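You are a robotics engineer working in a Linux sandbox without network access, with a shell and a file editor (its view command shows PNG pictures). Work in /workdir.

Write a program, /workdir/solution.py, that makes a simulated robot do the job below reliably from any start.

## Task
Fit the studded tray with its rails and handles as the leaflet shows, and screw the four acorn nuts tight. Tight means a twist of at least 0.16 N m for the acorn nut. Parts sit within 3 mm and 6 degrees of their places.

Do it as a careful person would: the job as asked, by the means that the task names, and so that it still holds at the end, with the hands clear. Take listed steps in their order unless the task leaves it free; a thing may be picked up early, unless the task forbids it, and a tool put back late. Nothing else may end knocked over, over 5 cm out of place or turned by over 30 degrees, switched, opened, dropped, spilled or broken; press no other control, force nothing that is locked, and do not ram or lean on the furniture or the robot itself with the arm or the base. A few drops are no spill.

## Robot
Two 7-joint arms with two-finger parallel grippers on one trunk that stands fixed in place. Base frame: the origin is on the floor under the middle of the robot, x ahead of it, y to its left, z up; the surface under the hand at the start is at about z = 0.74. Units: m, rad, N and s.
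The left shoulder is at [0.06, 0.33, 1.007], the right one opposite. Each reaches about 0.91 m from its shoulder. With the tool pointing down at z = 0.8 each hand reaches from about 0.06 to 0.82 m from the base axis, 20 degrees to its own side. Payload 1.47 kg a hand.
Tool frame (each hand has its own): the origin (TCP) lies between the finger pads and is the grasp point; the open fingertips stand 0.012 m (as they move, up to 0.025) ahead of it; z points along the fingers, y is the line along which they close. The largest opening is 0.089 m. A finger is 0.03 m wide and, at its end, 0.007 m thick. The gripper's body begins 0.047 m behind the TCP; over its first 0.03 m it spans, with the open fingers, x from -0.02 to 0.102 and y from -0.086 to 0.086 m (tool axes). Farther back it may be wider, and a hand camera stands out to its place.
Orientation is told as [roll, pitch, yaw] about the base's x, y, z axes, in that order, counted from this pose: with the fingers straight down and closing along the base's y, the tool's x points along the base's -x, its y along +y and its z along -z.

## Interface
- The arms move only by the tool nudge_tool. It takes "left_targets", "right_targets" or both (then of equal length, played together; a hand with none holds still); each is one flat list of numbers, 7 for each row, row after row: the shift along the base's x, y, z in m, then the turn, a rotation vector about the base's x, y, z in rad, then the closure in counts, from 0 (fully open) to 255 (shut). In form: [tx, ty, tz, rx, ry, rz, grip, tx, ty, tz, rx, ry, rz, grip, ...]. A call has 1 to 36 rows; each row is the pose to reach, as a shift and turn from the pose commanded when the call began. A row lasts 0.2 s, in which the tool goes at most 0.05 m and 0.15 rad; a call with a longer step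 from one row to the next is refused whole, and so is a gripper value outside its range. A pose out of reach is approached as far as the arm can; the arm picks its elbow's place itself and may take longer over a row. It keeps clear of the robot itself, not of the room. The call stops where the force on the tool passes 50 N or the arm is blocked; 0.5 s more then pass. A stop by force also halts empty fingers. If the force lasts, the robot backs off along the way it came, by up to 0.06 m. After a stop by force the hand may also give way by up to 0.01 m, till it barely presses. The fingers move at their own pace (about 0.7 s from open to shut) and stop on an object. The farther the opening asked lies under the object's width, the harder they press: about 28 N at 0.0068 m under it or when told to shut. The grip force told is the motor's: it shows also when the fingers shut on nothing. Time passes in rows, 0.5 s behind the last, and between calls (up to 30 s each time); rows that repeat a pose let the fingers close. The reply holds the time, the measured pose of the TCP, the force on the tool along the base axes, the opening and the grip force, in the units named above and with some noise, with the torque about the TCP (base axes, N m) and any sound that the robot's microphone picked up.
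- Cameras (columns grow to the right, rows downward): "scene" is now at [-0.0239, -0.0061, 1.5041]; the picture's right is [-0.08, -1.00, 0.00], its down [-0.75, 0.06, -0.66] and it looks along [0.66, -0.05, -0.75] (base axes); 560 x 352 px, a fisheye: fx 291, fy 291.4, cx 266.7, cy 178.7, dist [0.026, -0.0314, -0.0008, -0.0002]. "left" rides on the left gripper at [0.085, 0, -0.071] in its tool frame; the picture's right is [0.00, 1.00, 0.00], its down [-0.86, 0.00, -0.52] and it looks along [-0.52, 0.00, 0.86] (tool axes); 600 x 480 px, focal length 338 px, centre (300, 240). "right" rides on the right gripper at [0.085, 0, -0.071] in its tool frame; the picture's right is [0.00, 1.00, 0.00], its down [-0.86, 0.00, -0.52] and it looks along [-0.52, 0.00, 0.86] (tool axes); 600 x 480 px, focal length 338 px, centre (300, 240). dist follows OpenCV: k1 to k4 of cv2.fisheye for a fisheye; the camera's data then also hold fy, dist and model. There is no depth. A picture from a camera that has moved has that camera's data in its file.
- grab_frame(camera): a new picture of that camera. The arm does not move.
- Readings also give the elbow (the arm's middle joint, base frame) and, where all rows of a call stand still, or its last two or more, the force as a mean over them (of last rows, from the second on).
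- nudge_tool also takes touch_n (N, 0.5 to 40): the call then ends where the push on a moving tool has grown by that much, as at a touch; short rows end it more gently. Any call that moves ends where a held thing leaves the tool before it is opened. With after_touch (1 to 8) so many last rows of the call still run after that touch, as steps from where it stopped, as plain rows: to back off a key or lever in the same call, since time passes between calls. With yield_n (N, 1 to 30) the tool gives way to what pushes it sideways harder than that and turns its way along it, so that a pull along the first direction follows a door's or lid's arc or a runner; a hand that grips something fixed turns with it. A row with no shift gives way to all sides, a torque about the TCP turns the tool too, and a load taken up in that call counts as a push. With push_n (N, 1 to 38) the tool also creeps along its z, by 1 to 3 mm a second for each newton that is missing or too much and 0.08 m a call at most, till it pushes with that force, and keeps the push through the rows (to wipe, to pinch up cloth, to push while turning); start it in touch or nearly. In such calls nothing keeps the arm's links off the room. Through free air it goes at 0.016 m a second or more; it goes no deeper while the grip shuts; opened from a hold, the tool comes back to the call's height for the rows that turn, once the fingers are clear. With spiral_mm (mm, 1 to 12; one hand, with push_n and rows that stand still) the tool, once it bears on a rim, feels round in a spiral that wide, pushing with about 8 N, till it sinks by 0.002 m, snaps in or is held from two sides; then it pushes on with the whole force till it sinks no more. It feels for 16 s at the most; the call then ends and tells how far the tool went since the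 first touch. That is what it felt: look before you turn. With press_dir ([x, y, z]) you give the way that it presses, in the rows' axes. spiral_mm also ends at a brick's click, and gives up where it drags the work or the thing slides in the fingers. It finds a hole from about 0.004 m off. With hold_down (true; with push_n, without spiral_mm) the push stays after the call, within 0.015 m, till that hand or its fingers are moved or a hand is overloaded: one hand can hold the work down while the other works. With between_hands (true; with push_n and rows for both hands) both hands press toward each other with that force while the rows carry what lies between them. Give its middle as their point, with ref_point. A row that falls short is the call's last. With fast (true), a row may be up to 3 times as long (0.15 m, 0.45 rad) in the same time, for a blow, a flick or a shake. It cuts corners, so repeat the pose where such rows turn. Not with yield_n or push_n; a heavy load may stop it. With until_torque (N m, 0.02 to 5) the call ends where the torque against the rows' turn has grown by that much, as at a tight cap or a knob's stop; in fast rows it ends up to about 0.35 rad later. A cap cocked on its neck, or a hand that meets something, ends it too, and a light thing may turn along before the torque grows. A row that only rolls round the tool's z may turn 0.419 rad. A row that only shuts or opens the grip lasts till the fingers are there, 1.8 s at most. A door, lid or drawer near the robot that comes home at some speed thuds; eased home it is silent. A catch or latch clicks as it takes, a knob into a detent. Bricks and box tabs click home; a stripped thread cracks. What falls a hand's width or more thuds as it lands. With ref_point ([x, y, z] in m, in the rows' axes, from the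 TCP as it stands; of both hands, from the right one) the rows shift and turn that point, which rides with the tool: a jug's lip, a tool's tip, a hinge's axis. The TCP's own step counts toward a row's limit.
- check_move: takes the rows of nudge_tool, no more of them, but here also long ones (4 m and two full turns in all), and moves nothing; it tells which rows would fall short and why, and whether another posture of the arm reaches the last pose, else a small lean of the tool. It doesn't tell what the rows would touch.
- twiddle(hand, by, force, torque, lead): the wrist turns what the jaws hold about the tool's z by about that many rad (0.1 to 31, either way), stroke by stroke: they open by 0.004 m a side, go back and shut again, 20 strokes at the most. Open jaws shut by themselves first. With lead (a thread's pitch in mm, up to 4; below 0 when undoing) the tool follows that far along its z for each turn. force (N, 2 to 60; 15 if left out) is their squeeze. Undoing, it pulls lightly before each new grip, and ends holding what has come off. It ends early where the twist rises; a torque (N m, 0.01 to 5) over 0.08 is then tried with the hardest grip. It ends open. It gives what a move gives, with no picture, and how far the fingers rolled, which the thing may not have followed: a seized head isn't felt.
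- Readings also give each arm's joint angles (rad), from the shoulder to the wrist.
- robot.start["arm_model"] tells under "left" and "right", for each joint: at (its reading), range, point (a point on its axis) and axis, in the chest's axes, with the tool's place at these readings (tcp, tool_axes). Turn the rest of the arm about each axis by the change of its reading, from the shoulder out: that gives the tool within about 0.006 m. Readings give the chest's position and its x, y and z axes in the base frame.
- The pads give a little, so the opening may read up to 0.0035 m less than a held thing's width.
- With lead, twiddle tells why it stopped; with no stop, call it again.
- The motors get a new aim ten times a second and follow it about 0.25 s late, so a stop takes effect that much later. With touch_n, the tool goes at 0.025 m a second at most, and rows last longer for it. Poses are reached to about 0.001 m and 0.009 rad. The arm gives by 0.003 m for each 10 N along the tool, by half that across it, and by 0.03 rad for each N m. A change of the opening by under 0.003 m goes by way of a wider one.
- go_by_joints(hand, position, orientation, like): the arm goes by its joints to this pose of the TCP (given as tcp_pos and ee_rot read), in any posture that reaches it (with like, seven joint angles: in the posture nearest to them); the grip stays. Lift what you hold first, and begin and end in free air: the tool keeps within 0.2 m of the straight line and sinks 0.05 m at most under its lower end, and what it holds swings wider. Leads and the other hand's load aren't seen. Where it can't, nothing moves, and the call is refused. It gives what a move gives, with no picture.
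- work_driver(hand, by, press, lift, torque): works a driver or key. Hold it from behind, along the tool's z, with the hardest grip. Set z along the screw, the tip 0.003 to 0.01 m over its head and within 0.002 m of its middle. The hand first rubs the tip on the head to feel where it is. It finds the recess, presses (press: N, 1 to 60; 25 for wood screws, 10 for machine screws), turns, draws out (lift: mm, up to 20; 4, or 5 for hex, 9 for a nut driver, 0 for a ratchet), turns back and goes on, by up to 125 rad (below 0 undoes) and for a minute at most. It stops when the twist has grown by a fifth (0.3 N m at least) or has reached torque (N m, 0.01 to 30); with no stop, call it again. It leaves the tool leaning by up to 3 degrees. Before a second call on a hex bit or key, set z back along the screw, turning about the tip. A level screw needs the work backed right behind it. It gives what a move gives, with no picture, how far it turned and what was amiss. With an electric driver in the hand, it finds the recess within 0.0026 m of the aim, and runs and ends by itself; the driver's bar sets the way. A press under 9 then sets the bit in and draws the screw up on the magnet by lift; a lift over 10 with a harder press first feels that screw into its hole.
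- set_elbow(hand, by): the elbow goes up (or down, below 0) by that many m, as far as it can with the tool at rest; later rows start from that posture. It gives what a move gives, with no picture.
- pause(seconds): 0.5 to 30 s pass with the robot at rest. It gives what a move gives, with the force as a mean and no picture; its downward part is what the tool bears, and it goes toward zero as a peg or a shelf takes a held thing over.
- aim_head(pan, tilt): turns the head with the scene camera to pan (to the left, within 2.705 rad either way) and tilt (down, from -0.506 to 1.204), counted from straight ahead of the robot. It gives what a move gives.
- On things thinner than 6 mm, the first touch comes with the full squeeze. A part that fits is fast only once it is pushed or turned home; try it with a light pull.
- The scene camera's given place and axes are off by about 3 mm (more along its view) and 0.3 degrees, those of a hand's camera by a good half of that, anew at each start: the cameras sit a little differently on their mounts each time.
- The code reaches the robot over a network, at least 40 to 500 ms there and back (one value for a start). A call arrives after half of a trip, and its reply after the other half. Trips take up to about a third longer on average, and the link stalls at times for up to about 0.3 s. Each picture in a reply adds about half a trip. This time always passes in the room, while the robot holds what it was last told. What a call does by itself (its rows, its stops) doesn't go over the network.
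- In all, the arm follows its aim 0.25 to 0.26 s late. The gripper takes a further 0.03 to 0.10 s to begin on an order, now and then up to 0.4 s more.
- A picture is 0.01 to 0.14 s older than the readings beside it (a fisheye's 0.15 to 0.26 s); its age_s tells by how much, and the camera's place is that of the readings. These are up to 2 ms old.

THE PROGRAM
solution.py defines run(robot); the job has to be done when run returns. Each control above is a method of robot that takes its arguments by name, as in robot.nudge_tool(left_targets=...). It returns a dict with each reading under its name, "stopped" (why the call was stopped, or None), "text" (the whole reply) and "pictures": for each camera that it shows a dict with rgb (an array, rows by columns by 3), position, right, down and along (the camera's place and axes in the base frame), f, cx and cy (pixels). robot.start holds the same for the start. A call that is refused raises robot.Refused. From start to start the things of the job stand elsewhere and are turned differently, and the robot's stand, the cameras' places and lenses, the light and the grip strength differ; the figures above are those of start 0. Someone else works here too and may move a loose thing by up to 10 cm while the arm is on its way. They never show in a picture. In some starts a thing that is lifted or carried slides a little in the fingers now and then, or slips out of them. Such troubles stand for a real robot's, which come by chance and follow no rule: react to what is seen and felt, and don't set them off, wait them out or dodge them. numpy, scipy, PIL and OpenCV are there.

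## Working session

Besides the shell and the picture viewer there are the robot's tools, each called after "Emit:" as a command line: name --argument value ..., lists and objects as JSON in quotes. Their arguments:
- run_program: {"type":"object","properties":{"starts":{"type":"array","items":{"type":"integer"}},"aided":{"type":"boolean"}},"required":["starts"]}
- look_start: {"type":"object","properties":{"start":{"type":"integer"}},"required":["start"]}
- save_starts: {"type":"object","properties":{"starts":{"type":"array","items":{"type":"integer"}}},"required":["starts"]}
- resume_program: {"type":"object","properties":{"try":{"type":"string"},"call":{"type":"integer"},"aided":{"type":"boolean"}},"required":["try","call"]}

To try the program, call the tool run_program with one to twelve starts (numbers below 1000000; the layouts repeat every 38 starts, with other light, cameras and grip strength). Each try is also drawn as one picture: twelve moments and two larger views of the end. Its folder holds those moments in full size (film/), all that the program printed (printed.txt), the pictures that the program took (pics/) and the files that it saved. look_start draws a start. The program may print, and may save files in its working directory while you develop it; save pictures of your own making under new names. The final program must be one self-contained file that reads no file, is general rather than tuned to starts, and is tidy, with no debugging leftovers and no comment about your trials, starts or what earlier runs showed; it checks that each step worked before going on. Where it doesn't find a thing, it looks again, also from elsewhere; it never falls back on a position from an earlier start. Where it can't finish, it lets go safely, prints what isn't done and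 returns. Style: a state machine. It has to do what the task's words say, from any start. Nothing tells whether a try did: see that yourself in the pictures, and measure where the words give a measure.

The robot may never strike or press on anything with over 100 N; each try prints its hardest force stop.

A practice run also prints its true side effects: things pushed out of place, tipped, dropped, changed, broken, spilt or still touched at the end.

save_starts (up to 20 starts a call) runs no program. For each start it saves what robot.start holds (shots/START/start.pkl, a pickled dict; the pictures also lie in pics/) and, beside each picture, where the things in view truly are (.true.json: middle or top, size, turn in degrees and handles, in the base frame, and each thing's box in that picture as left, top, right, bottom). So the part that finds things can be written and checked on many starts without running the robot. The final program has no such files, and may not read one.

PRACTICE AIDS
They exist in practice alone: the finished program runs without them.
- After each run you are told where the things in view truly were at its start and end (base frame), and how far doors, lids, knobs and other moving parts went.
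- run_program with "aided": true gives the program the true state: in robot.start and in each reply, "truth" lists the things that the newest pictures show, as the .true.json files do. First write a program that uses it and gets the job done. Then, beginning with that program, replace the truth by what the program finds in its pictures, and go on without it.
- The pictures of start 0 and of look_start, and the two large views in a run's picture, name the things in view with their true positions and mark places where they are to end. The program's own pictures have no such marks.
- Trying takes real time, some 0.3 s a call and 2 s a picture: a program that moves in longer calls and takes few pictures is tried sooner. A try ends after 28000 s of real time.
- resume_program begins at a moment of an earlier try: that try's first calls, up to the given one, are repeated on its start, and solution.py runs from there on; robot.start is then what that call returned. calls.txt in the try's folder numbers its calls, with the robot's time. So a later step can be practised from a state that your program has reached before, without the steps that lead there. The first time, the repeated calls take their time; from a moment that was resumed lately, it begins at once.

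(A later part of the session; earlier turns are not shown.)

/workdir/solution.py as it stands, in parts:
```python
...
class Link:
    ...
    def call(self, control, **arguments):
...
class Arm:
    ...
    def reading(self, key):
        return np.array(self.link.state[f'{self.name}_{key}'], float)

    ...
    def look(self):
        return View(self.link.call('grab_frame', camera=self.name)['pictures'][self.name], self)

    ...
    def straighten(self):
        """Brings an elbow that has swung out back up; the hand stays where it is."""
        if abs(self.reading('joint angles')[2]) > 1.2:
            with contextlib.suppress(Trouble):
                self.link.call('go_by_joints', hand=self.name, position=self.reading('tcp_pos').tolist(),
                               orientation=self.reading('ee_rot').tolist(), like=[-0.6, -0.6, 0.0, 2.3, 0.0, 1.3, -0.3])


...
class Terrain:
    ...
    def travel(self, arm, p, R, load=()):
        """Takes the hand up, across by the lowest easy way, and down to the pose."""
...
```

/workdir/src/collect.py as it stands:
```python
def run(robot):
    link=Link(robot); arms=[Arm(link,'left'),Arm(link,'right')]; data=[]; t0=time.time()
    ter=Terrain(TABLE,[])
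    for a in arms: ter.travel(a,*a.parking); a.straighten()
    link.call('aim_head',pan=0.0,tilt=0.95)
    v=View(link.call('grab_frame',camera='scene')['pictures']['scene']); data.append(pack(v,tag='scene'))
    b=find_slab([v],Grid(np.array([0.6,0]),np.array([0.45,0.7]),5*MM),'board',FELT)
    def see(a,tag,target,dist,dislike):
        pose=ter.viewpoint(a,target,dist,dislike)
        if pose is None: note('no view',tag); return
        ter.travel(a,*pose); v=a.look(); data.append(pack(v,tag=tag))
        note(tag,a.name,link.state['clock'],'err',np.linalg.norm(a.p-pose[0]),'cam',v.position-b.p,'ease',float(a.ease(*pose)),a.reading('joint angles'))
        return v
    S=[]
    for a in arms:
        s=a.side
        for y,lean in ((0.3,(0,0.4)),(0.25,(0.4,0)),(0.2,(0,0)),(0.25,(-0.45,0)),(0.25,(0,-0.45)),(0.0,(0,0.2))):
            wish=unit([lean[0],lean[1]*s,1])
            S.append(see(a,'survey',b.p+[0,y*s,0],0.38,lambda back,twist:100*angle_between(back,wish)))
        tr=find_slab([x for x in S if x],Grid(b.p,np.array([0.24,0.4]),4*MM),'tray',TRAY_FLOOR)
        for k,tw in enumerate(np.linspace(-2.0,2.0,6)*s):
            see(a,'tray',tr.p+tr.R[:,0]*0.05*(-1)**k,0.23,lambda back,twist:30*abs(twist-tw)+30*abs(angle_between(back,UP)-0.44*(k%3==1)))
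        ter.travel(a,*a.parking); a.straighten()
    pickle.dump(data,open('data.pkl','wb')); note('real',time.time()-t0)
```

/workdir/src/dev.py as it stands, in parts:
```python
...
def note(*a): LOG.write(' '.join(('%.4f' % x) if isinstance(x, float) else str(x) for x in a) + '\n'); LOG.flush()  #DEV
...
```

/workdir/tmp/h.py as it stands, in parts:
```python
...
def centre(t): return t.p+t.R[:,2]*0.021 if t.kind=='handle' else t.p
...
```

Emit:
run_program --starts '[8,10,17,22,23,14,36,6,12,30]' --aided true

```text
start 8: the program ran to its end; ended at 101 s after 57 calls; force stops 0; side effects: none; picture: runs/014_start8/film.png
truly, at the start (base frame, m): studded tray middle [0.449, 0.085, 0.784], turned -6.0 degrees; brass baluster middle [0.691, 0.302, 0.766], turned 141.0 degrees; brass baluster middle [0.362, 0.287, 0.766], turned -22.0 degrees; brass baluster middle [0.345, 0.379, 0.766], turned -115.0 degrees; brass baluster middle [0.482, 0.449, 0.754], turned -9.0 degrees; side rail middle [0.633, 0.13, 0.764], turned -90.0 degrees; arched handle middle [0.498, 0.294, 0.777], turned -126.0 degrees; side rail middle [0.677, 0.13, 0.764], turned -90.0 degrees; arched handle middle [0.66, -0.182, 0.748], turned -168.0 degrees; acorn nut middle [0.643, -0.11, 0.767], turned -16.0 degrees; acorn nut middle [0.448, -0.072, 0.767], turned -81.0 degrees; acorn nut middle [0.516, -0.096, 0.767], turned 14.0 degrees; acorn nut middle [0.692, -0.061, 0.767], turned 47.0 degrees; tumbler middle [0.575, -0.232, 0.769], turned -90.0 degrees; green work board middle [0.515, 0.13, 0.75], turned -90.0 degrees; tumbler middle [0.575, -0.313, 0.769], turned -90.0 degrees
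truly, at the end (base frame, m): studded tray middle [0.449, 0.085, 0.784], turned -6.0 degrees; brass baluster middle [0.362, 0.287, 0.766], turned -22.0 degrees; brass baluster middle [0.345, 0.379, 0.766], turned -115.0 degrees; brass baluster middle [0.482, 0.449, 0.754], turned -9.0 degrees; side rail middle [0.633, 0.13, 0.764], turned -90.0 degrees; arched handle middle [0.498, 0.294, 0.777], turned -126.0 degrees; side rail middle [0.677, 0.13, 0.764], turned -90.0 degrees; arched handle middle [0.66, -0.182, 0.748], turned -168.0 degrees; acorn nut middle [0.643, -0.11, 0.767], turned -16.0 degrees; acorn nut middle [0.448, -0.072, 0.767], turned -81.0 degrees; acorn nut middle [0.516, -0.096, 0.767], turned 14.0 degrees; brown carton left bottom flap middle [0.388, -0.54, 0.748], turned to 0.0 degrees (shut 90.0, open 0.0); brown carton front bottom flap middle [0.384, -0.57, 0.742], turned to 0.0 degrees (shut 90.0, open 0.0); brown carton left wall middle [0.465, -0.54, 0.748], turned to 2.0 degrees (shut 90.0, open 0.0); brown carton back bottom flap middle [0.384, -0.71, 0.751], turned to 0.0 degrees (shut 90.0, open 0.0); brown carton left top flap middle [0.543, -0.54, 0.748], turned to 0.0 degrees (shut 90.0, open 0.0)
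truly, parts that move: brown carton left bottom flap turns from 90 (shut) to 0 (open) degrees: 0 at the start, 0 to 0 on the way, 0 at the end; brown carton left wall turns from 90 (shut) to 0 (open) degrees: 2 at the start, 2 to 2 on the way, 2 at the end; brown carton front bottom flap turns from 90 (shut) to 0 (open) degrees: 0 at the start, 0 to 0 on the way, 0 at the end; brown carton back bottom flap turns from 90 (shut) to 0 (open) degrees: 0 at the start, 0 to 0 on the way, 0 at the end; brown carton left top flap turns from 90 (shut) to 0 (open) degrees: 0 at the start, 0 to 0 on the way, 0 at the end

start 10: the program ran to its end; ended at 106 s after 57 calls; force stops 0; side effects: none; picture: runs/014_start10/film.png
truly, at the start (base frame, m): studded tray middle [0.493, -0.047, 0.784], turned -94.0 degrees; brass baluster middle [0.501, 0.259, 0.766], turned 17.0 degrees; brass baluster middle [0.419, 0.353, 0.754], turned -138.0 degrees; brass baluster middle [0.359, 0.188, 0.754], turned -46.0 degrees; brass baluster middle [0.427, 0.146, 0.766], turned -32.0 degrees; side rail middle [0.683, 0.03, 0.764], turned -90.0 degrees; arched handle middle [0.486, 0.197, 0.777], turned 179.0 degrees; side rail middle [0.727, 0.03, 0.764], turned -90.0 degrees; arched handle middle [0.709, -0.276, 0.748], turned -163.0 degrees; acorn nut middle [0.363, 0.053, 0.755], turned 54.0 degrees; acorn nut middle [0.439, -0.306, 0.755], turned 177.0 degrees; acorn nut middle [0.366, -0.298, 0.755], turned 148.0 degrees; acorn nut middle [0.506, -0.322, 0.755], turned 160.0 degrees; green work board middle [0.565, 0.03, 0.75], turned -90.0 degrees; tumbler middle [0.625, -0.332, 0.769], turned -90.0 degrees; tumbler middle [0.625, -0.413, 0.769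], turned -90.0 degrees
truly, at the end (base frame, m): studded tray middle [0.493, -0.047, 0.784], turned -94.0 degrees; brass baluster middle [0.501, 0.259, 0.766], turned 17.0 degrees; brass baluster middle [0.419, 0.353, 0.754], turned -138.0 degrees; brass baluster middle [0.359, 0.188, 0.754], turned -46.0 degrees; brass baluster middle [0.427, 0.146, 0.766], turned -32.0 degrees; side rail middle [0.683, 0.03, 0.764], turned -90.0 degrees; arched handle middle [0.486, 0.197, 0.777], turned 179.0 degrees; side rail middle [0.727, 0.03, 0.764], turned -90.0 degrees; arched handle middle [0.709, -0.276, 0.748], turned -163.0 degrees; acorn nut middle [0.363, 0.053, 0.755], turned 54.0 degrees; acorn nut middle [0.439, -0.306, 0.755], turned 177.0 degrees; acorn nut middle [0.366, -0.298, 0.755], turned 148.0 degrees; acorn nut middle [0.506, -0.322, 0.755], turned 160.0 degrees; brown carton left bottom flap middle [0.438, -0.64, 0.748], turned to 0.0 degrees (shut 90.0, open 0.0); brown carton front bottom flap middle [0.434, -0.67, 0.742], turned to 0.0 degrees (shut 90.0, open 0.0); brown carton left wall middle [0.515, -0.64, 0.748], turned to 2.0 degrees (shut 90.0, open 0.0)
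truly, parts that move: brown carton left bottom flap turns from 90 (shut) to 0 (open) degrees: 0 at the start, 0 to 0 on the way, 0 at the end; brown carton front bottom flap turns from 90 (shut) to 0 (open) degrees: 0 at the start, 0 to 0 on the way, 0 at the end; brown carton left wall turns from 90 (shut) to 0 (open) degrees: 2 at the start, 2 to 2 on the way, 2 at the end

start 17: the program ran to its end; ended at 102 s after 57 calls; force stops 0; side effects: none; picture: runs/014_start17/film.png
truly, at the start (base frame, m): studded tray middle [0.435, -0.02, 0.784], turned -90.0 degrees; brass baluster middle [0.403, 0.273, 0.766], turned -121.0 degrees; brass baluster middle [0.464, 0.22, 0.766], turned 116.0 degrees; brass baluster middle [0.325, 0.301, 0.749], turned -2.0 degrees; brass baluster middle [0.268, 0.066, 0.749], turned -88.0 degrees; side rail middle [0.583, -0.02, 0.764], turned -90.0 degrees; arched handle middle [0.435, 0.17, 0.777], turned 0.0 degrees; side rail middle [0.627, -0.02, 0.764], turned -90.0 degrees; arched handle middle [0.273, -0.314, 0.765], turned 100.0 degrees; acorn nut middle [0.546, -0.227, 0.767], turned -116.0 degrees; acorn nut middle [0.608, -0.235, 0.767], turned -44.0 degrees; acorn nut middle [0.251, -0.041, 0.752], turned -136.0 degrees; acorn nut middle [0.459, -0.345, 0.755], turned -41.0 degrees; green work board middle [0.465, -0.02, 0.75], turned -90.0 degrees; tumbler middle [0.525, -0.382, 0.769], turned -90.0 degrees; tumbler middle [0.606, -0.382, 0.769], turned -90.0 degrees
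truly, at the end (base frame, m): studded tray middle [0.435, -0.02, 0.784], turned -90.0 degrees; brass baluster middle [0.403, 0.273, 0.766], turned -121.0 degrees; brass baluster middle [0.464, 0.22, 0.766], turned 116.0 degrees; brass baluster middle [0.325, 0.301, 0.749], turned -2.0 degrees; brass baluster middle [0.268, 0.066, 0.749], turned -88.0 degrees; side rail middle [0.583, -0.02, 0.764], turned -90.0 degrees; arched handle middle [0.435, 0.17, 0.777], turned 0.0 degrees; side rail middle [0.627, -0.02, 0.764], turned -90.0 degrees; arched handle middle [0.273, -0.314, 0.765], turned 100.0 degrees; acorn nut middle [0.546, -0.227, 0.767], turned -116.0 degrees; acorn nut middle [0.608, -0.235, 0.767], turned -44.0 degrees; acorn nut middle [0.251, -0.041, 0.752], turned -136.0 degrees; acorn nut middle [0.459, -0.345, 0.755], turned -41.0 degrees; tumbler middle [0.525, -0.463, 0.769], turned -90.0 degrees; tumbler middle [0.525, -0.544, 0.769], turned -90.0 degrees; brown carton left bottom flap middle [0.338, -0.69, 0.748], turned to 0.0 degrees (shut 90.0, open 0.0)
truly, parts that move: brown carton left bottom flap turns from 90 (shut) to 0 (open) degrees: 0 at the start, 0 to 0 on the way, 0 at the end

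start 22: the program ran to its end; ended at 120 s after 56 calls; force stops 0; side effects: none; picture: runs/014_start22/film.png
truly, at the start (base frame, m): studded tray middle [0.635, -0.07, 0.784], turned -90.0 degrees; brass baluster middle [0.459, 0.048, 0.749], turned -91.0 degrees; brass baluster middle [0.824, 0.138, 0.766], turned 9.0 degrees; brass baluster middle [0.46, 0.093, 0.749], turned -90.0 degrees; brass baluster middle [0.603, 0.257, 0.754], turned 9.0 degrees; side rail middle [0.783, -0.07, 0.764], turned -90.0 degrees; arched handle middle [0.539, 0.147, 0.776], turned -177.0 degrees; side rail middle [0.827, -0.07, 0.764], turned -90.0 degrees; arched handle middle [0.597, -0.335, 0.772], turned 71.0 degrees; acorn nut middle [0.46, -0.217, 0.752], turned 90.0 degrees; acorn nut middle [0.501, -0.057, 0.767], turned 104.0 degrees; acorn nut middle [0.493, -0.321, 0.767], turned -85.0 degrees; acorn nut middle [0.533, -0.394, 0.755], turned 100.0 degrees; green work board middle [0.665, -0.07, 0.75], turned -90.0 degrees
truly, at the end (base frame, m): studded tray middle [0.635, -0.07, 0.784], turned -90.0 degrees; brass baluster middle [0.459, 0.048, 0.749], turned -91.0 degrees; brass baluster middle [0.46, 0.093, 0.749], turned -90.0 degrees; side rail middle [0.783, -0.07, 0.764], turned -90.0 degrees; arched handle middle [0.539, 0.147, 0.776], turned -177.0 degrees; side rail middle [0.827, -0.07, 0.764], turned -90.0 degrees; arched handle middle [0.597, -0.335, 0.772], turned 71.0 degrees; acorn nut middle [0.46, -0.217, 0.752], turned 90.0 degrees; acorn nut middle [0.501, -0.057, 0.767], turned 104.0 degrees; acorn nut middle [0.493, -0.321, 0.767], turned -85.0 degrees; acorn nut middle [0.533, -0.394, 0.755], turned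 100.0 degrees; wing nut middle [0.503, 0.675, 0.753], turned -90.0 degrees; brown carton left bottom flap middle [0.538, -0.74, 0.748], turned to 0.0 degrees (shut 90.0, open 0.0); clamp strap middle [0.503, 0.77, 0.746], turned -90.0 degrees; brown carton front bottom flap middle [0.534, -0.77, 0.742], turned to 0.0 degrees (shut 90.0, open 0.0)
truly, parts that move: brown carton left bottom flap turns from 90 (shut) to 0 (open) degrees: 0 at the start, 0 to 0 on the way, 0 at the end; brown carton front bottom flap turns from 90 (shut) to 0 (open) degrees: 0 at the start, 0 to 0 on the way, 0 at the end

start 23: the program ran to its end; ended at 101 s after 57 calls; force stops 0; side effects: none; picture: runs/014_start23/film.png
truly, at the start (base frame, m): studded tray middle [0.435, -0.07, 0.784], turned -90.0 degrees; brass baluster middle [0.486, 0.177, 0.766], turned 141.0 degrees; brass baluster middle [0.265, 0.242, 0.754], turned -10.0 degrees; brass baluster middle [0.367, 0.254, 0.754], turned 87.0 degrees; brass baluster middle [0.263, 0.055, 0.749], turned 88.0 degrees; side rail middle [0.583, -0.07, 0.764], turned -90.0 degrees; arched handle middle [0.377, 0.142, 0.777], turned 10.0 degrees; side rail middle [0.627, -0.07, 0.764], turned -90.0 degrees; arched handle middle [0.365, -0.276, 0.777], turned 144.0 degrees; acorn nut middle [0.567, -0.279, 0.767], turned 53.0 degrees; acorn nut middle [0.306, -0.176, 0.767], turned -60.0 degrees; acorn nut middle [0.296, -0.065, 0.767], turned -114.0 degrees; acorn nut middle [0.367, -0.404, 0.752], turned 155.0 degrees; green work board middle [0.465, -0.07, 0.75], turned -90.0 degrees; tumbler middle [0.525, -0.432, 0.769], turned -90.0 degrees; tumbler middle [0.606, -0.432, 0.769], turned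 -90.0 degrees
truly, at the end (base frame, m): studded tray middle [0.435, -0.07, 0.784], turned -90.0 degrees; brass baluster middle [0.486, 0.177, 0.766], turned 141.0 degrees; brass baluster middle [0.265, 0.242, 0.754], turned -10.0 degrees; brass baluster middle [0.367, 0.254, 0.754], turned 87.0 degrees; brass baluster middle [0.263, 0.055, 0.749], turned 88.0 degrees; side rail middle [0.583, -0.07, 0.764], turned -90.0 degrees; arched handle middle [0.377, 0.142, 0.777], turned 10.0 degrees; side rail middle [0.627, -0.07, 0.764], turned -90.0 degrees; arched handle middle [0.365, -0.276, 0.777], turned 144.0 degrees; acorn nut middle [0.567, -0.279, 0.767], turned 53.0 degrees; acorn nut middle [0.306, -0.176, 0.767], turned -60.0 degrees; acorn nut middle [0.296, -0.065, 0.767], turned -114.0 degrees; acorn nut middle [0.367, -0.404, 0.752], turned 155.0 degrees; wing nut middle [0.303, 0.675, 0.753], turned -90.0 degrees; tumbler middle [0.525, -0.513, 0.769], turned -90.0 degrees; tumbler middle [0.525, -0.432, 0.769], turned -90.0 degrees

start 14: the program ran to its end; ended at 107 s after 56 calls; force stops 0; side effects: none; picture: runs/014_start14/film.png
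truly, at the start (base frame, m): studded tray middle [0.58, -0.072, 0.784], turned -108.0 degrees; brass baluster middle [0.74, 0.137, 0.766], turned -175.0 degrees; brass baluster middle [0.736, -0.099, 0.766], turned -16.0 degrees; brass baluster middle [0.542, 0.222, 0.766], turned -129.0 degrees; brass baluster middle [0.516, 0.146, 0.766], turned -164.0 degrees; side rail middle [0.783, -0.07, 0.764], turned -90.0 degrees; arched handle middle [0.635, 0.12, 0.777], turned 0.0 degrees; side rail middle [0.827, -0.07, 0.764], turned -90.0 degrees; arched handle middle [0.635, -0.26, 0.777], turned 0.0 degrees; acorn nut middle [0.577, -0.314, 0.767], turned -78.0 degrees; acorn nut middle [0.616, -0.423, 0.755], turned -2.0 degrees; acorn nut middle [0.49, -0.405, 0.752], turned 0.0 degrees; acorn nut middle [0.716, -0.306, 0.767], turned 77.0 degrees; green work board middle [0.665, -0.07, 0.75], turned -90.0 degrees
truly, at the end (base frame, m): studded tray middle [0.58, -0.072, 0.784], turned -108.0 degrees; brass baluster middle [0.736, -0.099, 0.766], turned -16.0 degrees; brass baluster middle [0.516, 0.146, 0.766], turned -164.0 degrees; side rail middle [0.783, -0.07, 0.764], turned -90.0 degrees; arched handle middle [0.635, 0.12, 0.777], turned 0.0 degrees; side rail middle [0.827, -0.07, 0.764], turned -90.0 degrees; arched handle middle [0.635, -0.26, 0.777], turned 0.0 degrees; acorn nut middle [0.577, -0.314, 0.767], turned -78.0 degrees; acorn nut middle [0.616, -0.423, 0.755], turned -2.0 degrees; acorn nut middle [0.49, -0.405, 0.752], turned 0.0 degrees; acorn nut middle [0.716, -0.306, 0.767], turned 77.0 degrees; wing nut middle [0.503, 0.675, 0.753], turned -90.0 degrees; brown carton left bottom flap middle [0.538, -0.74, 0.748], turned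 to 0.0 degrees (shut 90.0, open 0.0); clamp strap middle [0.503, 0.77, 0.746], turned -90.0 degrees; brown carton front bottom flap middle [0.534, -0.77, 0.742], turned to 0.0 degrees (shut 90.0, open 0.0)
truly, parts that move: brown carton left bottom flap turns from 90 (shut) to 0 (open) degrees: 0 at the start, 0 to 0 on the way, 0 at the end; brown carton front bottom flap turns from 90 (shut) to 0 (open) degrees: 0 at the start, 0 to 0 on the way, 0 at the end

start 36: the program crashed; ended at 94 s after 44 calls; force stops 0; side effects: none; picture: runs/014_start36/film.png
truly, at the start (base frame, m): studded tray middle [0.585, -0.02, 0.784], turned -90.0 degrees; brass baluster middle [0.775, 0.195, 0.766], turned -86.0 degrees; brass baluster middle [0.45, 0.301, 0.754], turned 87.0 degrees; brass baluster middle [0.473, 0.149, 0.766], turned 143.0 degrees; brass baluster middle [0.481, 0.21, 0.766], turned 145.0 degrees; side rail middle [0.733, -0.02, 0.764], turned -90.0 degrees; arched handle middle [0.609, 0.163, 0.777], turned 176.0 degrees; side rail middle [0.777, -0.02, 0.764], turned -90.0 degrees; arched handle middle [0.641, -0.235, 0.777], turned 26.0 degrees; acorn nut middle [0.408, -0.287, 0.752], turned 71.0 degrees; acorn nut middle [0.443, -0.174, 0.767], turned -155.0 degrees; acorn nut middle [0.438, -0.04, 0.767], turned 118.0 degrees; acorn nut middle [0.641, -0.38, 0.752], turned 95.0 degrees; tumbler middle [0.675, -0.382, 0.769], turned -90.0 degrees; green work board middle [0.615, -0.02, 0.75], turned -90.0 degrees; tumbler middle [0.675, -0.463, 0.769], turned -90.0 degrees
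truly, at the end (base frame, m): studded tray middle [0.585, -0.02, 0.784], turned -90.0 degrees; brass baluster middle [0.45, 0.301, 0.754], turned 87.0 degrees; brass baluster middle [0.473, 0.149, 0.766], turned 143.0 degrees; brass baluster middle [0.481, 0.21, 0.766], turned 145.0 degrees; side rail middle [0.733, -0.02, 0.764], turned -90.0 degrees; arched handle middle [0.609, 0.163, 0.777], turned 176.0 degrees; side rail middle [0.777, -0.02, 0.764], turned -90.0 degrees; arched handle middle [0.641, -0.235, 0.777], turned 26.0 degrees; acorn nut middle [0.408, -0.287, 0.752], turned 71.0 degrees; acorn nut middle [0.443, -0.174, 0.767], turned -155.0 degrees; acorn nut middle [0.438, -0.04, 0.767], turned 118.0 degrees; green work board middle [0.615, -0.02, 0.75], turned -90.0 degrees; wing nut middle [0.453, 0.725, 0.753], turned -90.0 degrees; gallery tray leaflet middle [0.941, -0.029, 0.873], turned -99.0 degrees; clamp strap middle [0.453, 0.82, 0.746], turned -90.0 degrees
truly, parts that move: brown carton left bottom flap turns from 90 (shut) to 0 (open) degrees: 0 at the start, 0 to 0 on the way, 0 at the end; brown carton front bottom flap turns from 90 (shut) to 0 (open) degrees: 0 at the start, 0 to 0 on the way, 0 at the end; brown carton left wall turns from 90 (shut) to 0 (open) degrees: 2 at the start, 2 to 2 on the way, 2 at the end
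Traceback (most recent call last):
  File "solution.py", line 731, in run
    see(a,'tray',tr.p+tr.R[:,0]*0.05*(-1)**k,0.23,lambda back,twist:30*abs(twist-tw)+30*abs(angle_between(back,UP)-0.44*(k%3==1)))
    ~~~^^^^^^^^^^^^^^^^^^^^^^^^^^^^^^^^^^^^^^^^^^^^^^^^^^^^^^^^^^^^^^^^^^^^^^^^^^^^^^^^^^^^^^^^^^^^^^^^^^^^^^^^^^^^^^^^^^^^^^^^^^^
  File "solution.py", line 720, in see
    ter.travel(a,*pose); v=a.look(); data.append(pack(v,tag=tag))
    ~~~~~~~~~~^^^^^^^^^
  File "solution.py", line 673, in travel
    arm.go(*[pose for pose in zip(way, axes) if not np.allclose(pose[0], arm.p) or not np.allclose(pose[1], arm.R)], (p, R))
    ~~~~~~^^^^^^^^^^^^^^^^^^^^^^^^^^^^^^^^^^^^^^^^^^^^^^^^^^^^^^^^^^^^^^^^^^^^^^^^^^^^^^^^^^^^^^^^^^^^^^^^^^^^^^^^^^^^^^^^^^
  File "solution.py", line 581, in go
    self.follow(self.route(*waypoints))
    ~~~~~~~~~~~^^^^^^^^^^^^^^^^^^^^^^^^
  File "solution.py", line 578, in follow
    raise Trouble(f'the {self.name} arm fell short')
<run_path>.Trouble: the right arm fell short

start 6: the program ran to its end; ended at 94 s after 56 calls; force stops 0; side effects: none; picture: runs/014_start6/film.png
truly, at the start (base frame, m): studded tray middle [0.554, 0.041, 0.784], turned -15.0 degrees; brass baluster middle [0.544, 0.329, 0.766], turned 70.0 degrees; brass baluster middle [0.418, 0.32, 0.754], turned 146.0 degrees; brass baluster middle [0.543, 0.285, 0.766], turned -1.0 degrees; brass baluster middle [0.578, 0.195, 0.766], turned 116.0 degrees; side rail middle [0.737, 0.047, 0.764], turned -90.0 degrees; arched handle middle [0.589, 0.237, 0.777], turned 0.0 degrees; side rail middle [0.781, 0.047, 0.764], turned -90.0 degrees; arched handle middle [0.586, -0.192, 0.776], turned -80.0 degrees; acorn nut middle [0.516, -0.252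, 0.767], turned 82.0 degrees; acorn nut middle [0.741, -0.292, 0.752], turned -78.0 degrees; acorn nut middle [0.443, -0.217, 0.767], turned 24.0 degrees; acorn nut middle [0.714, -0.142, 0.767], turned -157.0 degrees; green work board middle [0.619, 0.047, 0.75], turned -90.0 degrees; tumbler middle [0.675, -0.332, 0.769], turned -90.0 degrees
truly, at the end (base frame, m): studded tray middle [0.554, 0.041, 0.784], turned -15.0 degrees; brass baluster middle [0.544, 0.329, 0.766], turned 70.0 degrees; brass baluster middle [0.418, 0.32, 0.754], turned 146.0 degrees; brass baluster middle [0.543, 0.285, 0.766], turned -1.0 degrees; brass baluster middle [0.578, 0.195, 0.766], turned 116.0 degrees; side rail middle [0.737, 0.047, 0.764], turned -90.0 degrees; arched handle middle [0.589, 0.237, 0.777], turned 0.0 degrees; side rail middle [0.781, 0.047, 0.764], turned -90.0 degrees; arched handle middle [0.586, -0.192, 0.776], turned -80.0 degrees; acorn nut middle [0.516, -0.252, 0.767], turned 82.0 degrees; acorn nut middle [0.443, -0.217, 0.767], turned 24.0 degrees; acorn nut middle [0.714, -0.142, 0.767], turned -157.0 degrees; brown carton left bottom flap middle [0.488, -0.64, 0.748], turned to 0.0 degrees (shut 90.0, open 0.0); brown carton front bottom flap middle [0.484, -0.67, 0.742], turned to 0.0 degrees (shut 90.0, open 0.0); brown carton left wall middle [0.565, -0.64, 0.748], turned to 2.0 degrees (shut 90.0, open 0.0); wing nut middle [0.453, 0.775, 0.753], turned -90.0 degrees
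truly, parts that move: brown carton left bottom flap turns from 90 (shut) to 0 (open) degrees: 0 at the start, 0 to 0 on the way, 0 at the end; brown carton front bottom flap turns from 90 (shut) to 0 (open) degrees: 0 at the start, 0 to 0 on the way, 0 at the end; brown carton left wall turns from 90 (shut) to 0 (open) degrees: 2 at the start, 2 to 2 on the way, 2 at the end

start 12: the program ran to its end; ended at 105 s after 57 calls; force stops 0; side effects: none; picture: runs/014_start12/film.png
truly, at the start (base frame, m): studded tray middle [0.442, -0.075, 0.784], turned -124.0 degrees; brass baluster middle [0.676, 0.174, 0.766], turned 29.0 degrees; brass baluster middle [0.355, 0.121, 0.766], turned 153.0 degrees; brass baluster middle [0.403, 0.174, 0.766], turned -40.0 degrees; brass baluster middle [0.36, 0.258, 0.754], turned 57.0 degrees; side rail middle [0.633, -0.07, 0.764], turned -90.0 degrees; arched handle middle [0.485, 0.12, 0.777], turned 0.0 degrees; side rail middle [0.677, -0.07, 0.764], turned -90.0 degrees; arched handle middle [0.427, -0.36, 0.772], turned -79.0 degrees; acorn nut middle [0.68, -0.243, 0.767], turned 47.0 degrees; acorn nut middle [0.354, -0.414, 0.755], turned -168.0 degrees; acorn nut middle [0.593, -0.404, 0.752], turned 155.0 degrees; acorn nut middle [0.339, -0.278, 0.767], turned 7.0 degrees; green work board middle [0.515, -0.07, 0.75], turned -90.0 degrees
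truly, at the end (base frame, m): studded tray middle [0.442, -0.075, 0.784], turned -124.0 degrees; brass baluster middle [0.355, 0.121, 0.766], turned 153.0 degrees; brass baluster middle [0.403, 0.174, 0.766], turned -40.0 degrees; brass baluster middle [0.36, 0.258, 0.754], turned 57.0 degrees; side rail middle [0.633, -0.07, 0.764], turned -90.0 degrees; arched handle middle [0.485, 0.12, 0.777], turned 0.0 degrees; side rail middle [0.677, -0.07, 0.764], turned -90.0 degrees; arched handle middle [0.427, -0.36, 0.772], turned -79.0 degrees; acorn nut middle [0.354, -0.414, 0.755], turned -168.0 degrees; acorn nut middle [0.593, -0.404, 0.752], turned 155.0 degrees; acorn nut middle [0.339, -0.278, 0.767], turned 7.0 degrees; wing nut middle [0.353, 0.675, 0.753], turned -90.0 degrees; tumbler middle [0.575, -0.513, 0.769], turned -90.0 degrees; tumbler middle [0.575, -0.432, 0.769], turned -90.0 degrees; brown carton left bottom flap middle [0.388, -0.74, 0.748], turned to 0.0 degrees (shut 90.0, open 0.0); tumbler middle [0.575, -0.594, 0.769], turned -90.0 degrees
truly, parts that move: brown carton left bottom flap turns from 90 (shut) to 0 (open) degrees: 0 at the start, 0 to 0 on the way, 0 at the end

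start 30: the program crashed; ended at 78 s after 45 calls; force stops 0; side effects: none; picture: runs/014_start30/film.png
truly, at the start (base frame, m): studded tray middle [0.535, 0.08, 0.784], turned -90.0 degrees; brass baluster middle [0.365, 0.306, 0.749], turned -90.0 degrees; brass baluster middle [0.661, 0.323, 0.766], turned -7.0 degrees; brass baluster middle [0.432, 0.263, 0.766], turned -166.0 degrees; brass baluster middle [0.357, 0.343, 0.754], turned 39.0 degrees; side rail middle [0.683, 0.08, 0.764], turned -90.0 degrees; arched handle middle [0.401, 0.086, 0.777], turned -90.0 degrees; side rail middle [0.727, 0.08, 0.764], turned -90.0 degrees; arched handle middle [0.45, -0.125, 0.777], turned -8.0 degrees; acorn nut middle [0.401, -0.196, 0.767], turned -25.0 degrees; acorn nut middle [0.518, -0.272, 0.752], turned 8.0 degrees; acorn nut middle [0.67, -0.084, 0.767], turned 24.0 degrees; acorn nut middle [0.715, -0.198, 0.767], turned 50.0 degrees; green work board middle [0.565, 0.08, 0.75], turned -90.0 degrees; tumbler middle [0.625, -0.282, 0.769], turned -90.0 degrees; tumbler middle [0.625, -0.363, 0.769], turned -90.0 degrees
truly, at the end (base frame, m): studded tray middle [0.535, 0.08, 0.784], turned -90.0 degrees; brass baluster middle [0.365, 0.306, 0.749], turned -90.0 degrees; brass baluster middle [0.661, 0.323, 0.766], turned -7.0 degrees; brass baluster middle [0.432, 0.263, 0.766], turned -166.0 degrees; brass baluster middle [0.357, 0.343, 0.754], turned 39.0 degrees; side rail middle [0.683, 0.08, 0.764], turned -90.0 degrees; arched handle middle [0.401, 0.086, 0.777], turned -90.0 degrees; side rail middle [0.727, 0.08, 0.764], turned -90.0 degrees; arched handle middle [0.45, -0.125, 0.777], turned -8.0 degrees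; acorn nut middle [0.401, -0.196, 0.767], turned -25.0 degrees; acorn nut middle [0.518, -0.272, 0.752], turned 8.0 degrees; acorn nut middle [0.67, -0.084, 0.767], turned 24.0 degrees; green work board middle [0.565, 0.08, 0.75], turned -90.0 degrees; gallery tray leaflet middle [0.917, 0.107, 0.873], turned -79.0 degrees; tumbler middle [0.625, -0.282, 0.769], turned -90.0 degrees; wing nut middle [0.403, 0.825, 0.753], turned -90.0 degrees
truly, parts that move: brown carton left bottom flap turns from 90 (shut) to 0 (open) degrees: 0 at the start, 0 to 0 on the way, 0 at the end; brown carton front bottom flap turns from 90 (shut) to 0 (open) degrees: 0 at the start, 0 to 0 on the way, 0 at the end; brown carton left wall turns from 90 (shut) to 0 (open) degrees: 2 at the start, 2 to 2 on the way, 2 at the end
Traceback (most recent call last):
  File "solution.py", line 731, in run
    see(a,'tray',tr.p+tr.R[:,0]*0.05*(-1)**k,0.23,lambda back,twist:30*abs(twist-tw)+30*abs(angle_between(back,UP)-0.44*(k%3==1)))
    ~~~^^^^^^^^^^^^^^^^^^^^^^^^^^^^^^^^^^^^^^^^^^^^^^^^^^^^^^^^^^^^^^^^^^^^^^^^^^^^^^^^^^^^^^^^^^^^^^^^^^^^^^^^^^^^^^^^^^^^^^^^^^^
  File "solution.py", line 720, in see
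    ter.travel(a,*pose); v=a.look(); data.append(pack(v,tag=tag))
    ~~~~~~~~~~^^^^^^^^^
  File "solution.py", line 673, in travel
    arm.go(*[pose for pose in zip(way, axes) if not np.allclose(pose[0], arm.p) or not np.allclose(pose[1], arm.R)], (p, R))
    ~~~~~~^^^^^^^^^^^^^^^^^^^^^^^^^^^^^^^^^^^^^^^^^^^^^^^^^^^^^^^^^^^^^^^^^^^^^^^^^^^^^^^^^^^^^^^^^^^^^^^^^^^^^^^^^^^^^^^^^^
  File "solution.py", line 581, in go
    self.follow(self.route(*waypoints))
    ~~~~~~~~~~~^^^^^^^^^^^^^^^^^^^^^^^^
  File "solution.py", line 578, in follow
    raise Trouble(f'the {self.name} arm fell short')
<run_path>.Trouble: the right arm fell short
```

```bash
cd /workdir; for s in 36 30; do tail -9 runs/014_start$s/log.txt | cut -c1-420; echo; done; grep -h "#" runs/014_start{8,10,17,22,23,14,6,12}/log.txt | cut -c1-330 | head -12; grep -h real runs/014*/log.txt
```

```text
tray left 58.5000 err 0.0012 cam [0.0116 0.1344 0.2187] ease 1.0000 [-0.166  0.333  0.428  2.063  0.841  0.674 -1.119]
tray left 62.8000 err 0.0019 cam [-0.0348 -0.0488  0.2428] ease 1.0000 [ 0.124  0.719  0.459  1.365  0.15   1.08  -1.557]
survey right 71.5000 err 0.0025 cam [ 0.0016 -0.4616  0.3447] ease 1.0000 [ 1.143 -0.131 -1.494  2.077  0.543  0.866 -0.583]
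survey right 75.2000 err 0.0015 cam [ 0.0828 -0.2481  0.3696] ease 1.0000 [ 2.236 -0.571 -2.     1.487 -0.237  1.26  -0.56 ]
survey right 78.0000 err 0.0021 cam [-0.0015 -0.1975  0.3788] ease 1.0000 [ 1.468 -0.269 -1.319  2.046  0.002  0.822 -0.677]
survey right 81.3000 err 0.0016 cam [-0.1601 -0.2488  0.3439] ease 0.8875 [ 0.894 -0.836 -1.011  2.651 -0.473  0.459 -1.038]
survey right 85.1000 err 0.0009 cam [-0.0002 -0.0877  0.3436] ease 1.0000 [ 2.634 -0.567 -2.077  1.389 -0.504  1.473 -1.03 ]
survey right 88.6000 err 0.0008 cam [-0.0006 -0.0808  0.3703] ease 1.0000 [ 2.112 -0.567 -1.705  1.915 -0.037  0.771 -0.867]
   #44 nudge 94.2000 r [0.5584, 0.0451, 0.9047] F [0.3, -0.9, 0.2] T [0.02, -0.01, -0.03] w 0.0888  {'right hand out of reach, approached as far as the arm can': 'row 15 (row 15: joint 1 at its end (1 is at the shoulder); short by 0.008 m and 0.07 rad)'} [3.061, -1.185, -1.607, 1.475, -1.52, 1.728, 1.962]

tray left 50.7000 err 0.0008 cam [-0.0293 -0.0496  0.2192] ease 1.0000 [ 2.492 -1.44  -1.309  1.812 -1.382  1.799 -0.367]
tray left 53.1000 err 0.0014 cam [-0.0286 -0.0521  0.2424] ease 1.0000 [ 2.503 -1.681 -1.248  1.686 -1.3    1.641 -0.881]
survey right 60.5000 err 0.0018 cam [ 0.0001 -0.4629  0.3419] ease 1.0000 [ 0.661 -0.412 -0.787  2.403  0.267  0.66  -0.216]
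survey right 63.1000 err 0.0020 cam [ 0.1613 -0.2512  0.3459] ease 0.9297 [ 0.618  0.559 -0.686  1.227  0.511  1.515 -0.398]
survey right 65.3000 err 0.0015 cam [-0.0014 -0.2005  0.381 ] ease 1.0000 [ 1.084 -0.278 -0.648  2.232 -0.271  0.714  0.199]
survey right 68.7000 err 0.0013 cam [-0.1634 -0.2492  0.3431] ease 1.0000 [ 1.117 -0.908 -0.915  2.628 -0.6    0.668 -1.045]
survey right 71.2000 err 0.0021 cam [-0.0018 -0.0896  0.3431] ease 1.0000 [ 2.735 -0.499 -2.033  1.496 -0.45   1.426 -0.85 ]
survey right 73.8000 err 0.0010 cam [-0.0009 -0.0842  0.3708] ease 1.0000 [ 2.208 -0.431 -1.649  2.03   0.054  0.625 -0.749]
   #45 nudge 77.7000 r [0.5194, 0.1029, 0.9326] F [0.0, -0.4, -0.3] T [0.03, 0.04, -0.04] w 0.0888  {'right hand out of reach, approached as far as the arm can': 'row 12 (row 12: joint 1 at its end (1 is at the shoulder); short by 0.015 m and 0.122 rad)'} [3.06, -1.084, -1.627, 1.525, -1.356, 1.515, 1.616]

real 180.3039
real 192.9759
real 159.2637
real 153.4693
real 183.0666
real 178.5893
real 176.1022
real 191.8860
```

```bash
cd /workdir && python - <<'EOF'
s=open('src/collect.py').read()
s=s.replace("        ter.travel(a,*pose); v=a.look()","        centre(a); ter.travel(a,*pose); v=a.look()")
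s=s.replace("    for a in arms: ter.travel(a,*a.parking); a.straighten()","""    def centre(a):
        if abs(a.reading('joint angles')[2])>0.35:
            j=a.reading('joint angles'); t=link.state['clock']; p=a.p; r=link.call('set_elbow',hand=a.name,by=0.2); note('  elbow',j[:3],a.reading('joint angles')[:3],link.state['clock']-t,np.linalg.norm(a.p-p))
    for a in arms: centre(a); ter.travel(a,*a.parking); centre(a)""")
open('src/collect.py','w').write(s)
EOF
cat src/[a-z]_*.py src/dev.py src/collect.py > solution.py
```

```text
(no output)
```

Emit:
run_program --starts '[36,30]' --aided true

```text
start 36: the program ran to its end; ended at 125 s after 61 calls; force stops 0; side effects: none; picture: runs/015_start36/film.png
truly, at the start (base frame, m): studded tray middle [0.585, -0.02, 0.784], turned -90.0 degrees; brass baluster middle [0.775, 0.195, 0.766], turned -86.0 degrees; brass baluster middle [0.45, 0.301, 0.754], turned 87.0 degrees; brass baluster middle [0.473, 0.149, 0.766], turned 143.0 degrees; brass baluster middle [0.481, 0.21, 0.766], turned 145.0 degrees; side rail middle [0.733, -0.02, 0.764], turned -90.0 degrees; arched handle middle [0.609, 0.163, 0.777], turned 176.0 degrees; side rail middle [0.777, -0.02, 0.764], turned -90.0 degrees; arched handle middle [0.641, -0.235, 0.777], turned 26.0 degrees; acorn nut middle [0.408, -0.287, 0.752], turned 71.0 degrees; acorn nut middle [0.443, -0.174, 0.767], turned -155.0 degrees; acorn nut middle [0.438, -0.04, 0.767], turned 118.0 degrees; acorn nut middle [0.641, -0.38, 0.752], turned 95.0 degrees; tumbler middle [0.675, -0.382, 0.769], turned -90.0 degrees; green work board middle [0.615, -0.02, 0.75], turned -90.0 degrees; tumbler middle [0.675, -0.463, 0.769], turned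 -90.0 degrees
truly, at the end (base frame, m): studded tray middle [0.585, -0.02, 0.784], turned -90.0 degrees; brass baluster middle [0.45, 0.301, 0.754], turned 87.0 degrees; brass baluster middle [0.473, 0.149, 0.766], turned 143.0 degrees; brass baluster middle [0.481, 0.21, 0.766], turned 145.0 degrees; side rail middle [0.733, -0.02, 0.764], turned -90.0 degrees; arched handle middle [0.609, 0.163, 0.777], turned 176.0 degrees; side rail middle [0.777, -0.02, 0.764], turned -90.0 degrees; arched handle middle [0.641, -0.235, 0.777], turned 26.0 degrees; acorn nut middle [0.408, -0.287, 0.752], turned 71.0 degrees; acorn nut middle [0.443, -0.174, 0.767], turned -155.0 degrees; acorn nut middle [0.438, -0.04, 0.767], turned 118.0 degrees; acorn nut middle [0.641, -0.38, 0.752], turned 95.0 degrees; brown carton left bottom flap middle [0.488, -0.69, 0.748], turned to 0.0 degrees (shut 90.0, open 0.0); wing nut middle [0.453, 0.725, 0.753], turned -90.0 degrees; brown carton front bottom flap middle [0.484, -0.72, 0.742], turned to 0.0 degrees (shut 90.0, open 0.0); brown carton left wall middle [0.565, -0.69, 0.748], turned to 2.0 degrees (shut 90.0, open 0.0)
truly, parts that move: brown carton left bottom flap turns from 90 (shut) to 0 (open) degrees: 0 at the start, 0 to 0 on the way, 0 at the end; brown carton front bottom flap turns from 90 (shut) to 0 (open) degrees: 0 at the start, 0 to 0 on the way, 0 at the end; brown carton left wall turns from 90 (shut) to 0 (open) degrees: 2 at the start, 2 to 2 on the way, 2 at the end

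start 30: the program ran to its end; ended at 111 s after 69 calls; force stops 0; side effects: none; picture: runs/015_start30/film.png
truly, at the start (base frame, m): studded tray middle [0.535, 0.08, 0.784], turned -90.0 degrees; brass baluster middle [0.365, 0.306, 0.749], turned -90.0 degrees; brass baluster middle [0.661, 0.323, 0.766], turned -7.0 degrees; brass baluster middle [0.432, 0.263, 0.766], turned -166.0 degrees; brass baluster middle [0.357, 0.343, 0.754], turned 39.0 degrees; side rail middle [0.683, 0.08, 0.764], turned -90.0 degrees; arched handle middle [0.401, 0.086, 0.777], turned -90.0 degrees; side rail middle [0.727, 0.08, 0.764], turned -90.0 degrees; arched handle middle [0.45, -0.125, 0.777], turned -8.0 degrees; acorn nut middle [0.401, -0.196, 0.767], turned -25.0 degrees; acorn nut middle [0.518, -0.272, 0.752], turned 8.0 degrees; acorn nut middle [0.67, -0.084, 0.767], turned 24.0 degrees; acorn nut middle [0.715, -0.198, 0.767], turned 50.0 degrees; green work board middle [0.565, 0.08, 0.75], turned -90.0 degrees; tumbler middle [0.625, -0.282, 0.769], turned -90.0 degrees; tumbler middle [0.625, -0.363, 0.769], turned -90.0 degrees
truly, at the end (base frame, m): studded tray middle [0.535, 0.08, 0.784], turned -90.0 degrees; brass baluster middle [0.365, 0.306, 0.749], turned -90.0 degrees; brass baluster middle [0.432, 0.263, 0.766], turned -166.0 degrees; brass baluster middle [0.357, 0.343, 0.754], turned 39.0 degrees; side rail middle [0.683, 0.08, 0.764], turned -90.0 degrees; arched handle middle [0.401, 0.086, 0.777], turned -90.0 degrees; side rail middle [0.727, 0.08, 0.764], turned -90.0 degrees; arched handle middle [0.45, -0.125, 0.777], turned -8.0 degrees; acorn nut middle [0.401, -0.196, 0.767], turned -25.0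 degrees; acorn nut middle [0.518, -0.272, 0.752], turned 8.0 degrees; acorn nut middle [0.67, -0.084, 0.767], turned 24.0 degrees; brown carton left bottom flap middle [0.438, -0.59, 0.748], turned to 0.0 degrees (shut 90.0, open 0.0); brown carton front bottom flap middle [0.434, -0.62, 0.742], turned to 0.0 degrees (shut 90.0, open 0.0); brown carton left wall middle [0.515, -0.59, 0.748], turned to 2.0 degrees (shut 90.0, open 0.0); brown carton back bottom flap middle [0.434, -0.76, 0.751], turned to 0.0 degrees (shut 90.0, open 0.0); brown carton left top flap middle [0.593, -0.59, 0.748], turned to 0.0 degrees (shut 90.0, open 0.0)
truly, parts that move: brown carton left bottom flap turns from 90 (shut) to 0 (open) degrees: 0 at the start, 0 to 0 on the way, 0 at the end; brown carton front bottom flap turns from 90 (shut) to 0 (open) degrees: 0 at the start, 0 to 0 on the way, 0 at the end; brown carton left wall turns from 90 (shut) to 0 (open) degrees: 2 at the start, 2 to 2 on the way, 2 at the end; brown carton back bottom flap turns from 90 (shut) to 0 (open) degrees: 0 at the start, 0 to 0 on the way, 0 at the end; brown carton left top flap turns from 90 (shut) to 0 (open) degrees: 0 at the start, 0 to 0 on the way, 0 at the end
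```

```bash
cd /workdir && for s in 36 30; do sed -E 's/err [0-9.]+ cam \[[^]]*\] ease [0-9.]+//' runs/015_start$s/log.txt | cut -c1-150 | awk '/elbow|#/{print;next}{print $1,$2,$3,$4,$5,$6,$7}' | head -42 | grep -v "^tray"; echo; done
```

```text
   #3 set_e 9.9000 r [0.4576, -0.2591, 1.0072] F [-0.2, -0.1, -0.6] T [-0.03, 0.02, 0.0] w 0.0888  {'right hand out of reach, approached as far as the
  elbow [ 1.518 -0.644 -1.075] [ 0.731 -0.279 -0.499] 1.9000 0.0005
survey left 23.7000 [ 0.009 -0.058 -0.311
survey left 27.4000 [ 0.127 0.318 -0.152
survey left 30.1000 [ 0.232 -0.044 -0.093
survey left 33.4000 [ 0.325 -0.504 -0.278
survey left 36.9000 [ 0.3 0.386 0.009
survey left 40.4000 [ 0.182 0.173 0.094
   #30 set_e 62.4000 l [0.5769, 0.1108, 0.8749] F [-0.5, -0.2, 0.6] T [0.04, 0.0, -0.01] w 0.0886  {'left hand out of reach, approached as far as the 
  elbow [-0.171  0.33   0.433] [-0.171  0.33   0.433] 2.2000 0.0004
survey right 74.5000 [ 0.031 -0.01 -0.431
   #36 set_e 76.7000 r [0.5744, -0.4413, 1.0061] F [0.4, -0.2, -0.6] T [0.05, 0.02, 0.01] w 0.0888  {'right hand out of reach, approached as far as th
  elbow [ 0.031 -0.01  -0.431] [ 0.031 -0.01  -0.429] 2.2000 0.0000
survey right 79.5000 [ 0.143 0.325 -0.258
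survey right 82.3000 [ 0.258 -0.056 -0.204
survey right 85.6000 [ 0.323 -0.525 -0.4
   #43 set_e 88.0000 r [0.4871, -0.3129, 0.9976] F [0.0, -0.5, -0.2] T [-0.02, -0.02, 0.01] w 0.0888  {'right hand out of reach, approached as far as 
  elbow [ 0.323 -0.525 -0.4  ] [ 0.145 -0.49  -0.229] 2.4000 0.0003
survey right 90.8000 [ 0.157 0.356 0.103
survey right 94.3000 [ 0.028 0.145 0.171
   #58 set_e 115.9000 r [0.6154, -0.0401, 0.879] F [-1.0, -0.3, 0.6] T [0.0, 0.04, -0.02] w 0.0888  {'right hand out of reach, approached as far as th
  elbow [-0.084  0.672  0.483] [0.091 0.635 0.25 ] 2.4000 0.0004
real 87.2922     

   #1 set_e 1.4000 l [0.4748, 0.2439, 1.0112] F [-0.2, -0.4, -0.2] T [-0.03, 0.0, -0.02] w 0.0888  {'left hand out of reach, approached as far as the 
  elbow [ 1.548 -0.517 -1.124] [ 1.112 -0.274 -0.82 ] 1.4000 0.0004
   #4 set_e 9.8000 l [0.3218, 0.5013, 1.0289] F [-0.3, -0.4, 0.2] T [0.03, -0.02, 0.0] w 0.0888  {'left hand out of reach, approached as far as the ar
  elbow [-0.031 -0.637 -0.422] [-0.195 -0.6   -0.3  ] 1.0000 0.0002
   #5 set_e 11.1000 r [0.4251, -0.1832, 1.013] F [0.4, -0.9, 0.1] T [0.0, 0.0, 0.01] w 0.0888  {'right hand out of reach, approached as far as the arm
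  elbow [ 1.424 -0.478 -0.876] [ 1.004 -0.335 -0.546] 1.3000 0.0001
survey left 22.7000 [-0.009 -0.145 -0.433 2.164
   #12 set_e 23.9000 l [0.5258, 0.4811, 1.0107] F [-0.5, -0.5, -0.3] T [0.02, 0.0, 0.0] w 0.0888  {'left hand out of reach, approached as far as the a
  elbow [-0.009 -0.145 -0.433] [-0.009 -0.145 -0.433] 1.2000 0.0002
survey left 26.6000 [ 0.091 0.447 -0.248
survey left 28.8000 [ 0.201 -0.33 -0.173
survey left 31.6000 [ 0.342 -0.805 -0.661
   #19 set_e 33.4000 l [0.4337, 0.3716, 0.997] F [0.2, -0.5, 0.0] T [0.01, 0.0, -0.02] w 0.0888  {'left hand out of reach, approached as far as the ar
  elbow [ 0.342 -0.805 -0.661] [-0.23  -0.632 -0.124] 1.8000 0.0004
survey left 36.2000 [-0.077 0.356 0.302 1.405
survey left 38.8000 [-0.278 0.14 0.318 1.857
   #29 set_e 50.7000 l [0.4931, -0.0261, 0.8808] F [-0.1, 0.5, -0.6] T [0.02, -0.04, -0.01] w 0.0888  {'left hand out of reach, approached as far as t
  elbow [0.548 0.469 0.421] [0.548 0.469 0.421] 1.3000 0.0001
   #32 set_e 54.0000 l [0.5173, 0.141, 0.8998] F [-0.4, 0.0, 0.1] T [-0.02, 0.0, 0.02] w 0.0888  {'left hand out of reach, approached as far as the ar
  elbow [0.014 0.012 0.377] [0.014 0.012 0.377] 1.3000 0.0001
   #35 set_e 57.7000 l [0.5291, 0.0477, 0.8985] F [0.1, -0.2, -0.5] T [0.04, 0.0, 0.03] w 0.0888  {'left hand out of reach, approached as far as the a
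  elbow [0.051 0.234 0.482] [0.051 0.234 0.482] 1.3000 0.0001
   #38 set_e 61.4000 l [0.5391, 0.1158, 0.9002] F [0.2, -0.2, 0.5] T [-0.02, 0.02, -0.01] w 0.0888  {'left hand out of reach, approached as far as the
  elbow [-0.042  0.283  0.508] [-0.042  0.283  0.508] 1.3000 0.0002
survey right 70.9000 [ 0.307 -0.312 -0.466
   #44 set_e 72.1000 r [0.5223, -0.3418, 1.0035] F [-0.3, 0.0, -0.8] T [-0.01, 0.05, 0.0] w 0.0888  {'right hand out of reach, approached as far as th
  elbow [ 0.307 -0.312 -0.466] [ 0.307 -0.312 -0.466] 1.2000 0.0002
survey right 74.4000 [ 0.368 0.487 -0.291
survey right 76.6000 [ 0.583 -0.225 -0.183
survey right 80.0000 [ 0.841 -0.716 -0.67
   #51 set_e 81.7000 r [0.4499, -0.2195, 1.005] F [0.2, 0.7, -0.1] T [-0.01, 0.01, 0.02] w 0.0888  {'right hand out of reach, approached as far as the
  elbow [ 0.841 -0.716 -0.67 ] [ 0.436 -0.586 -0.274] 1.7000 0.0012
survey right 83.7000 [ 0.449 0.283 -0.016
survey right 86.3000 [ 0.377 0.068 0.04
```

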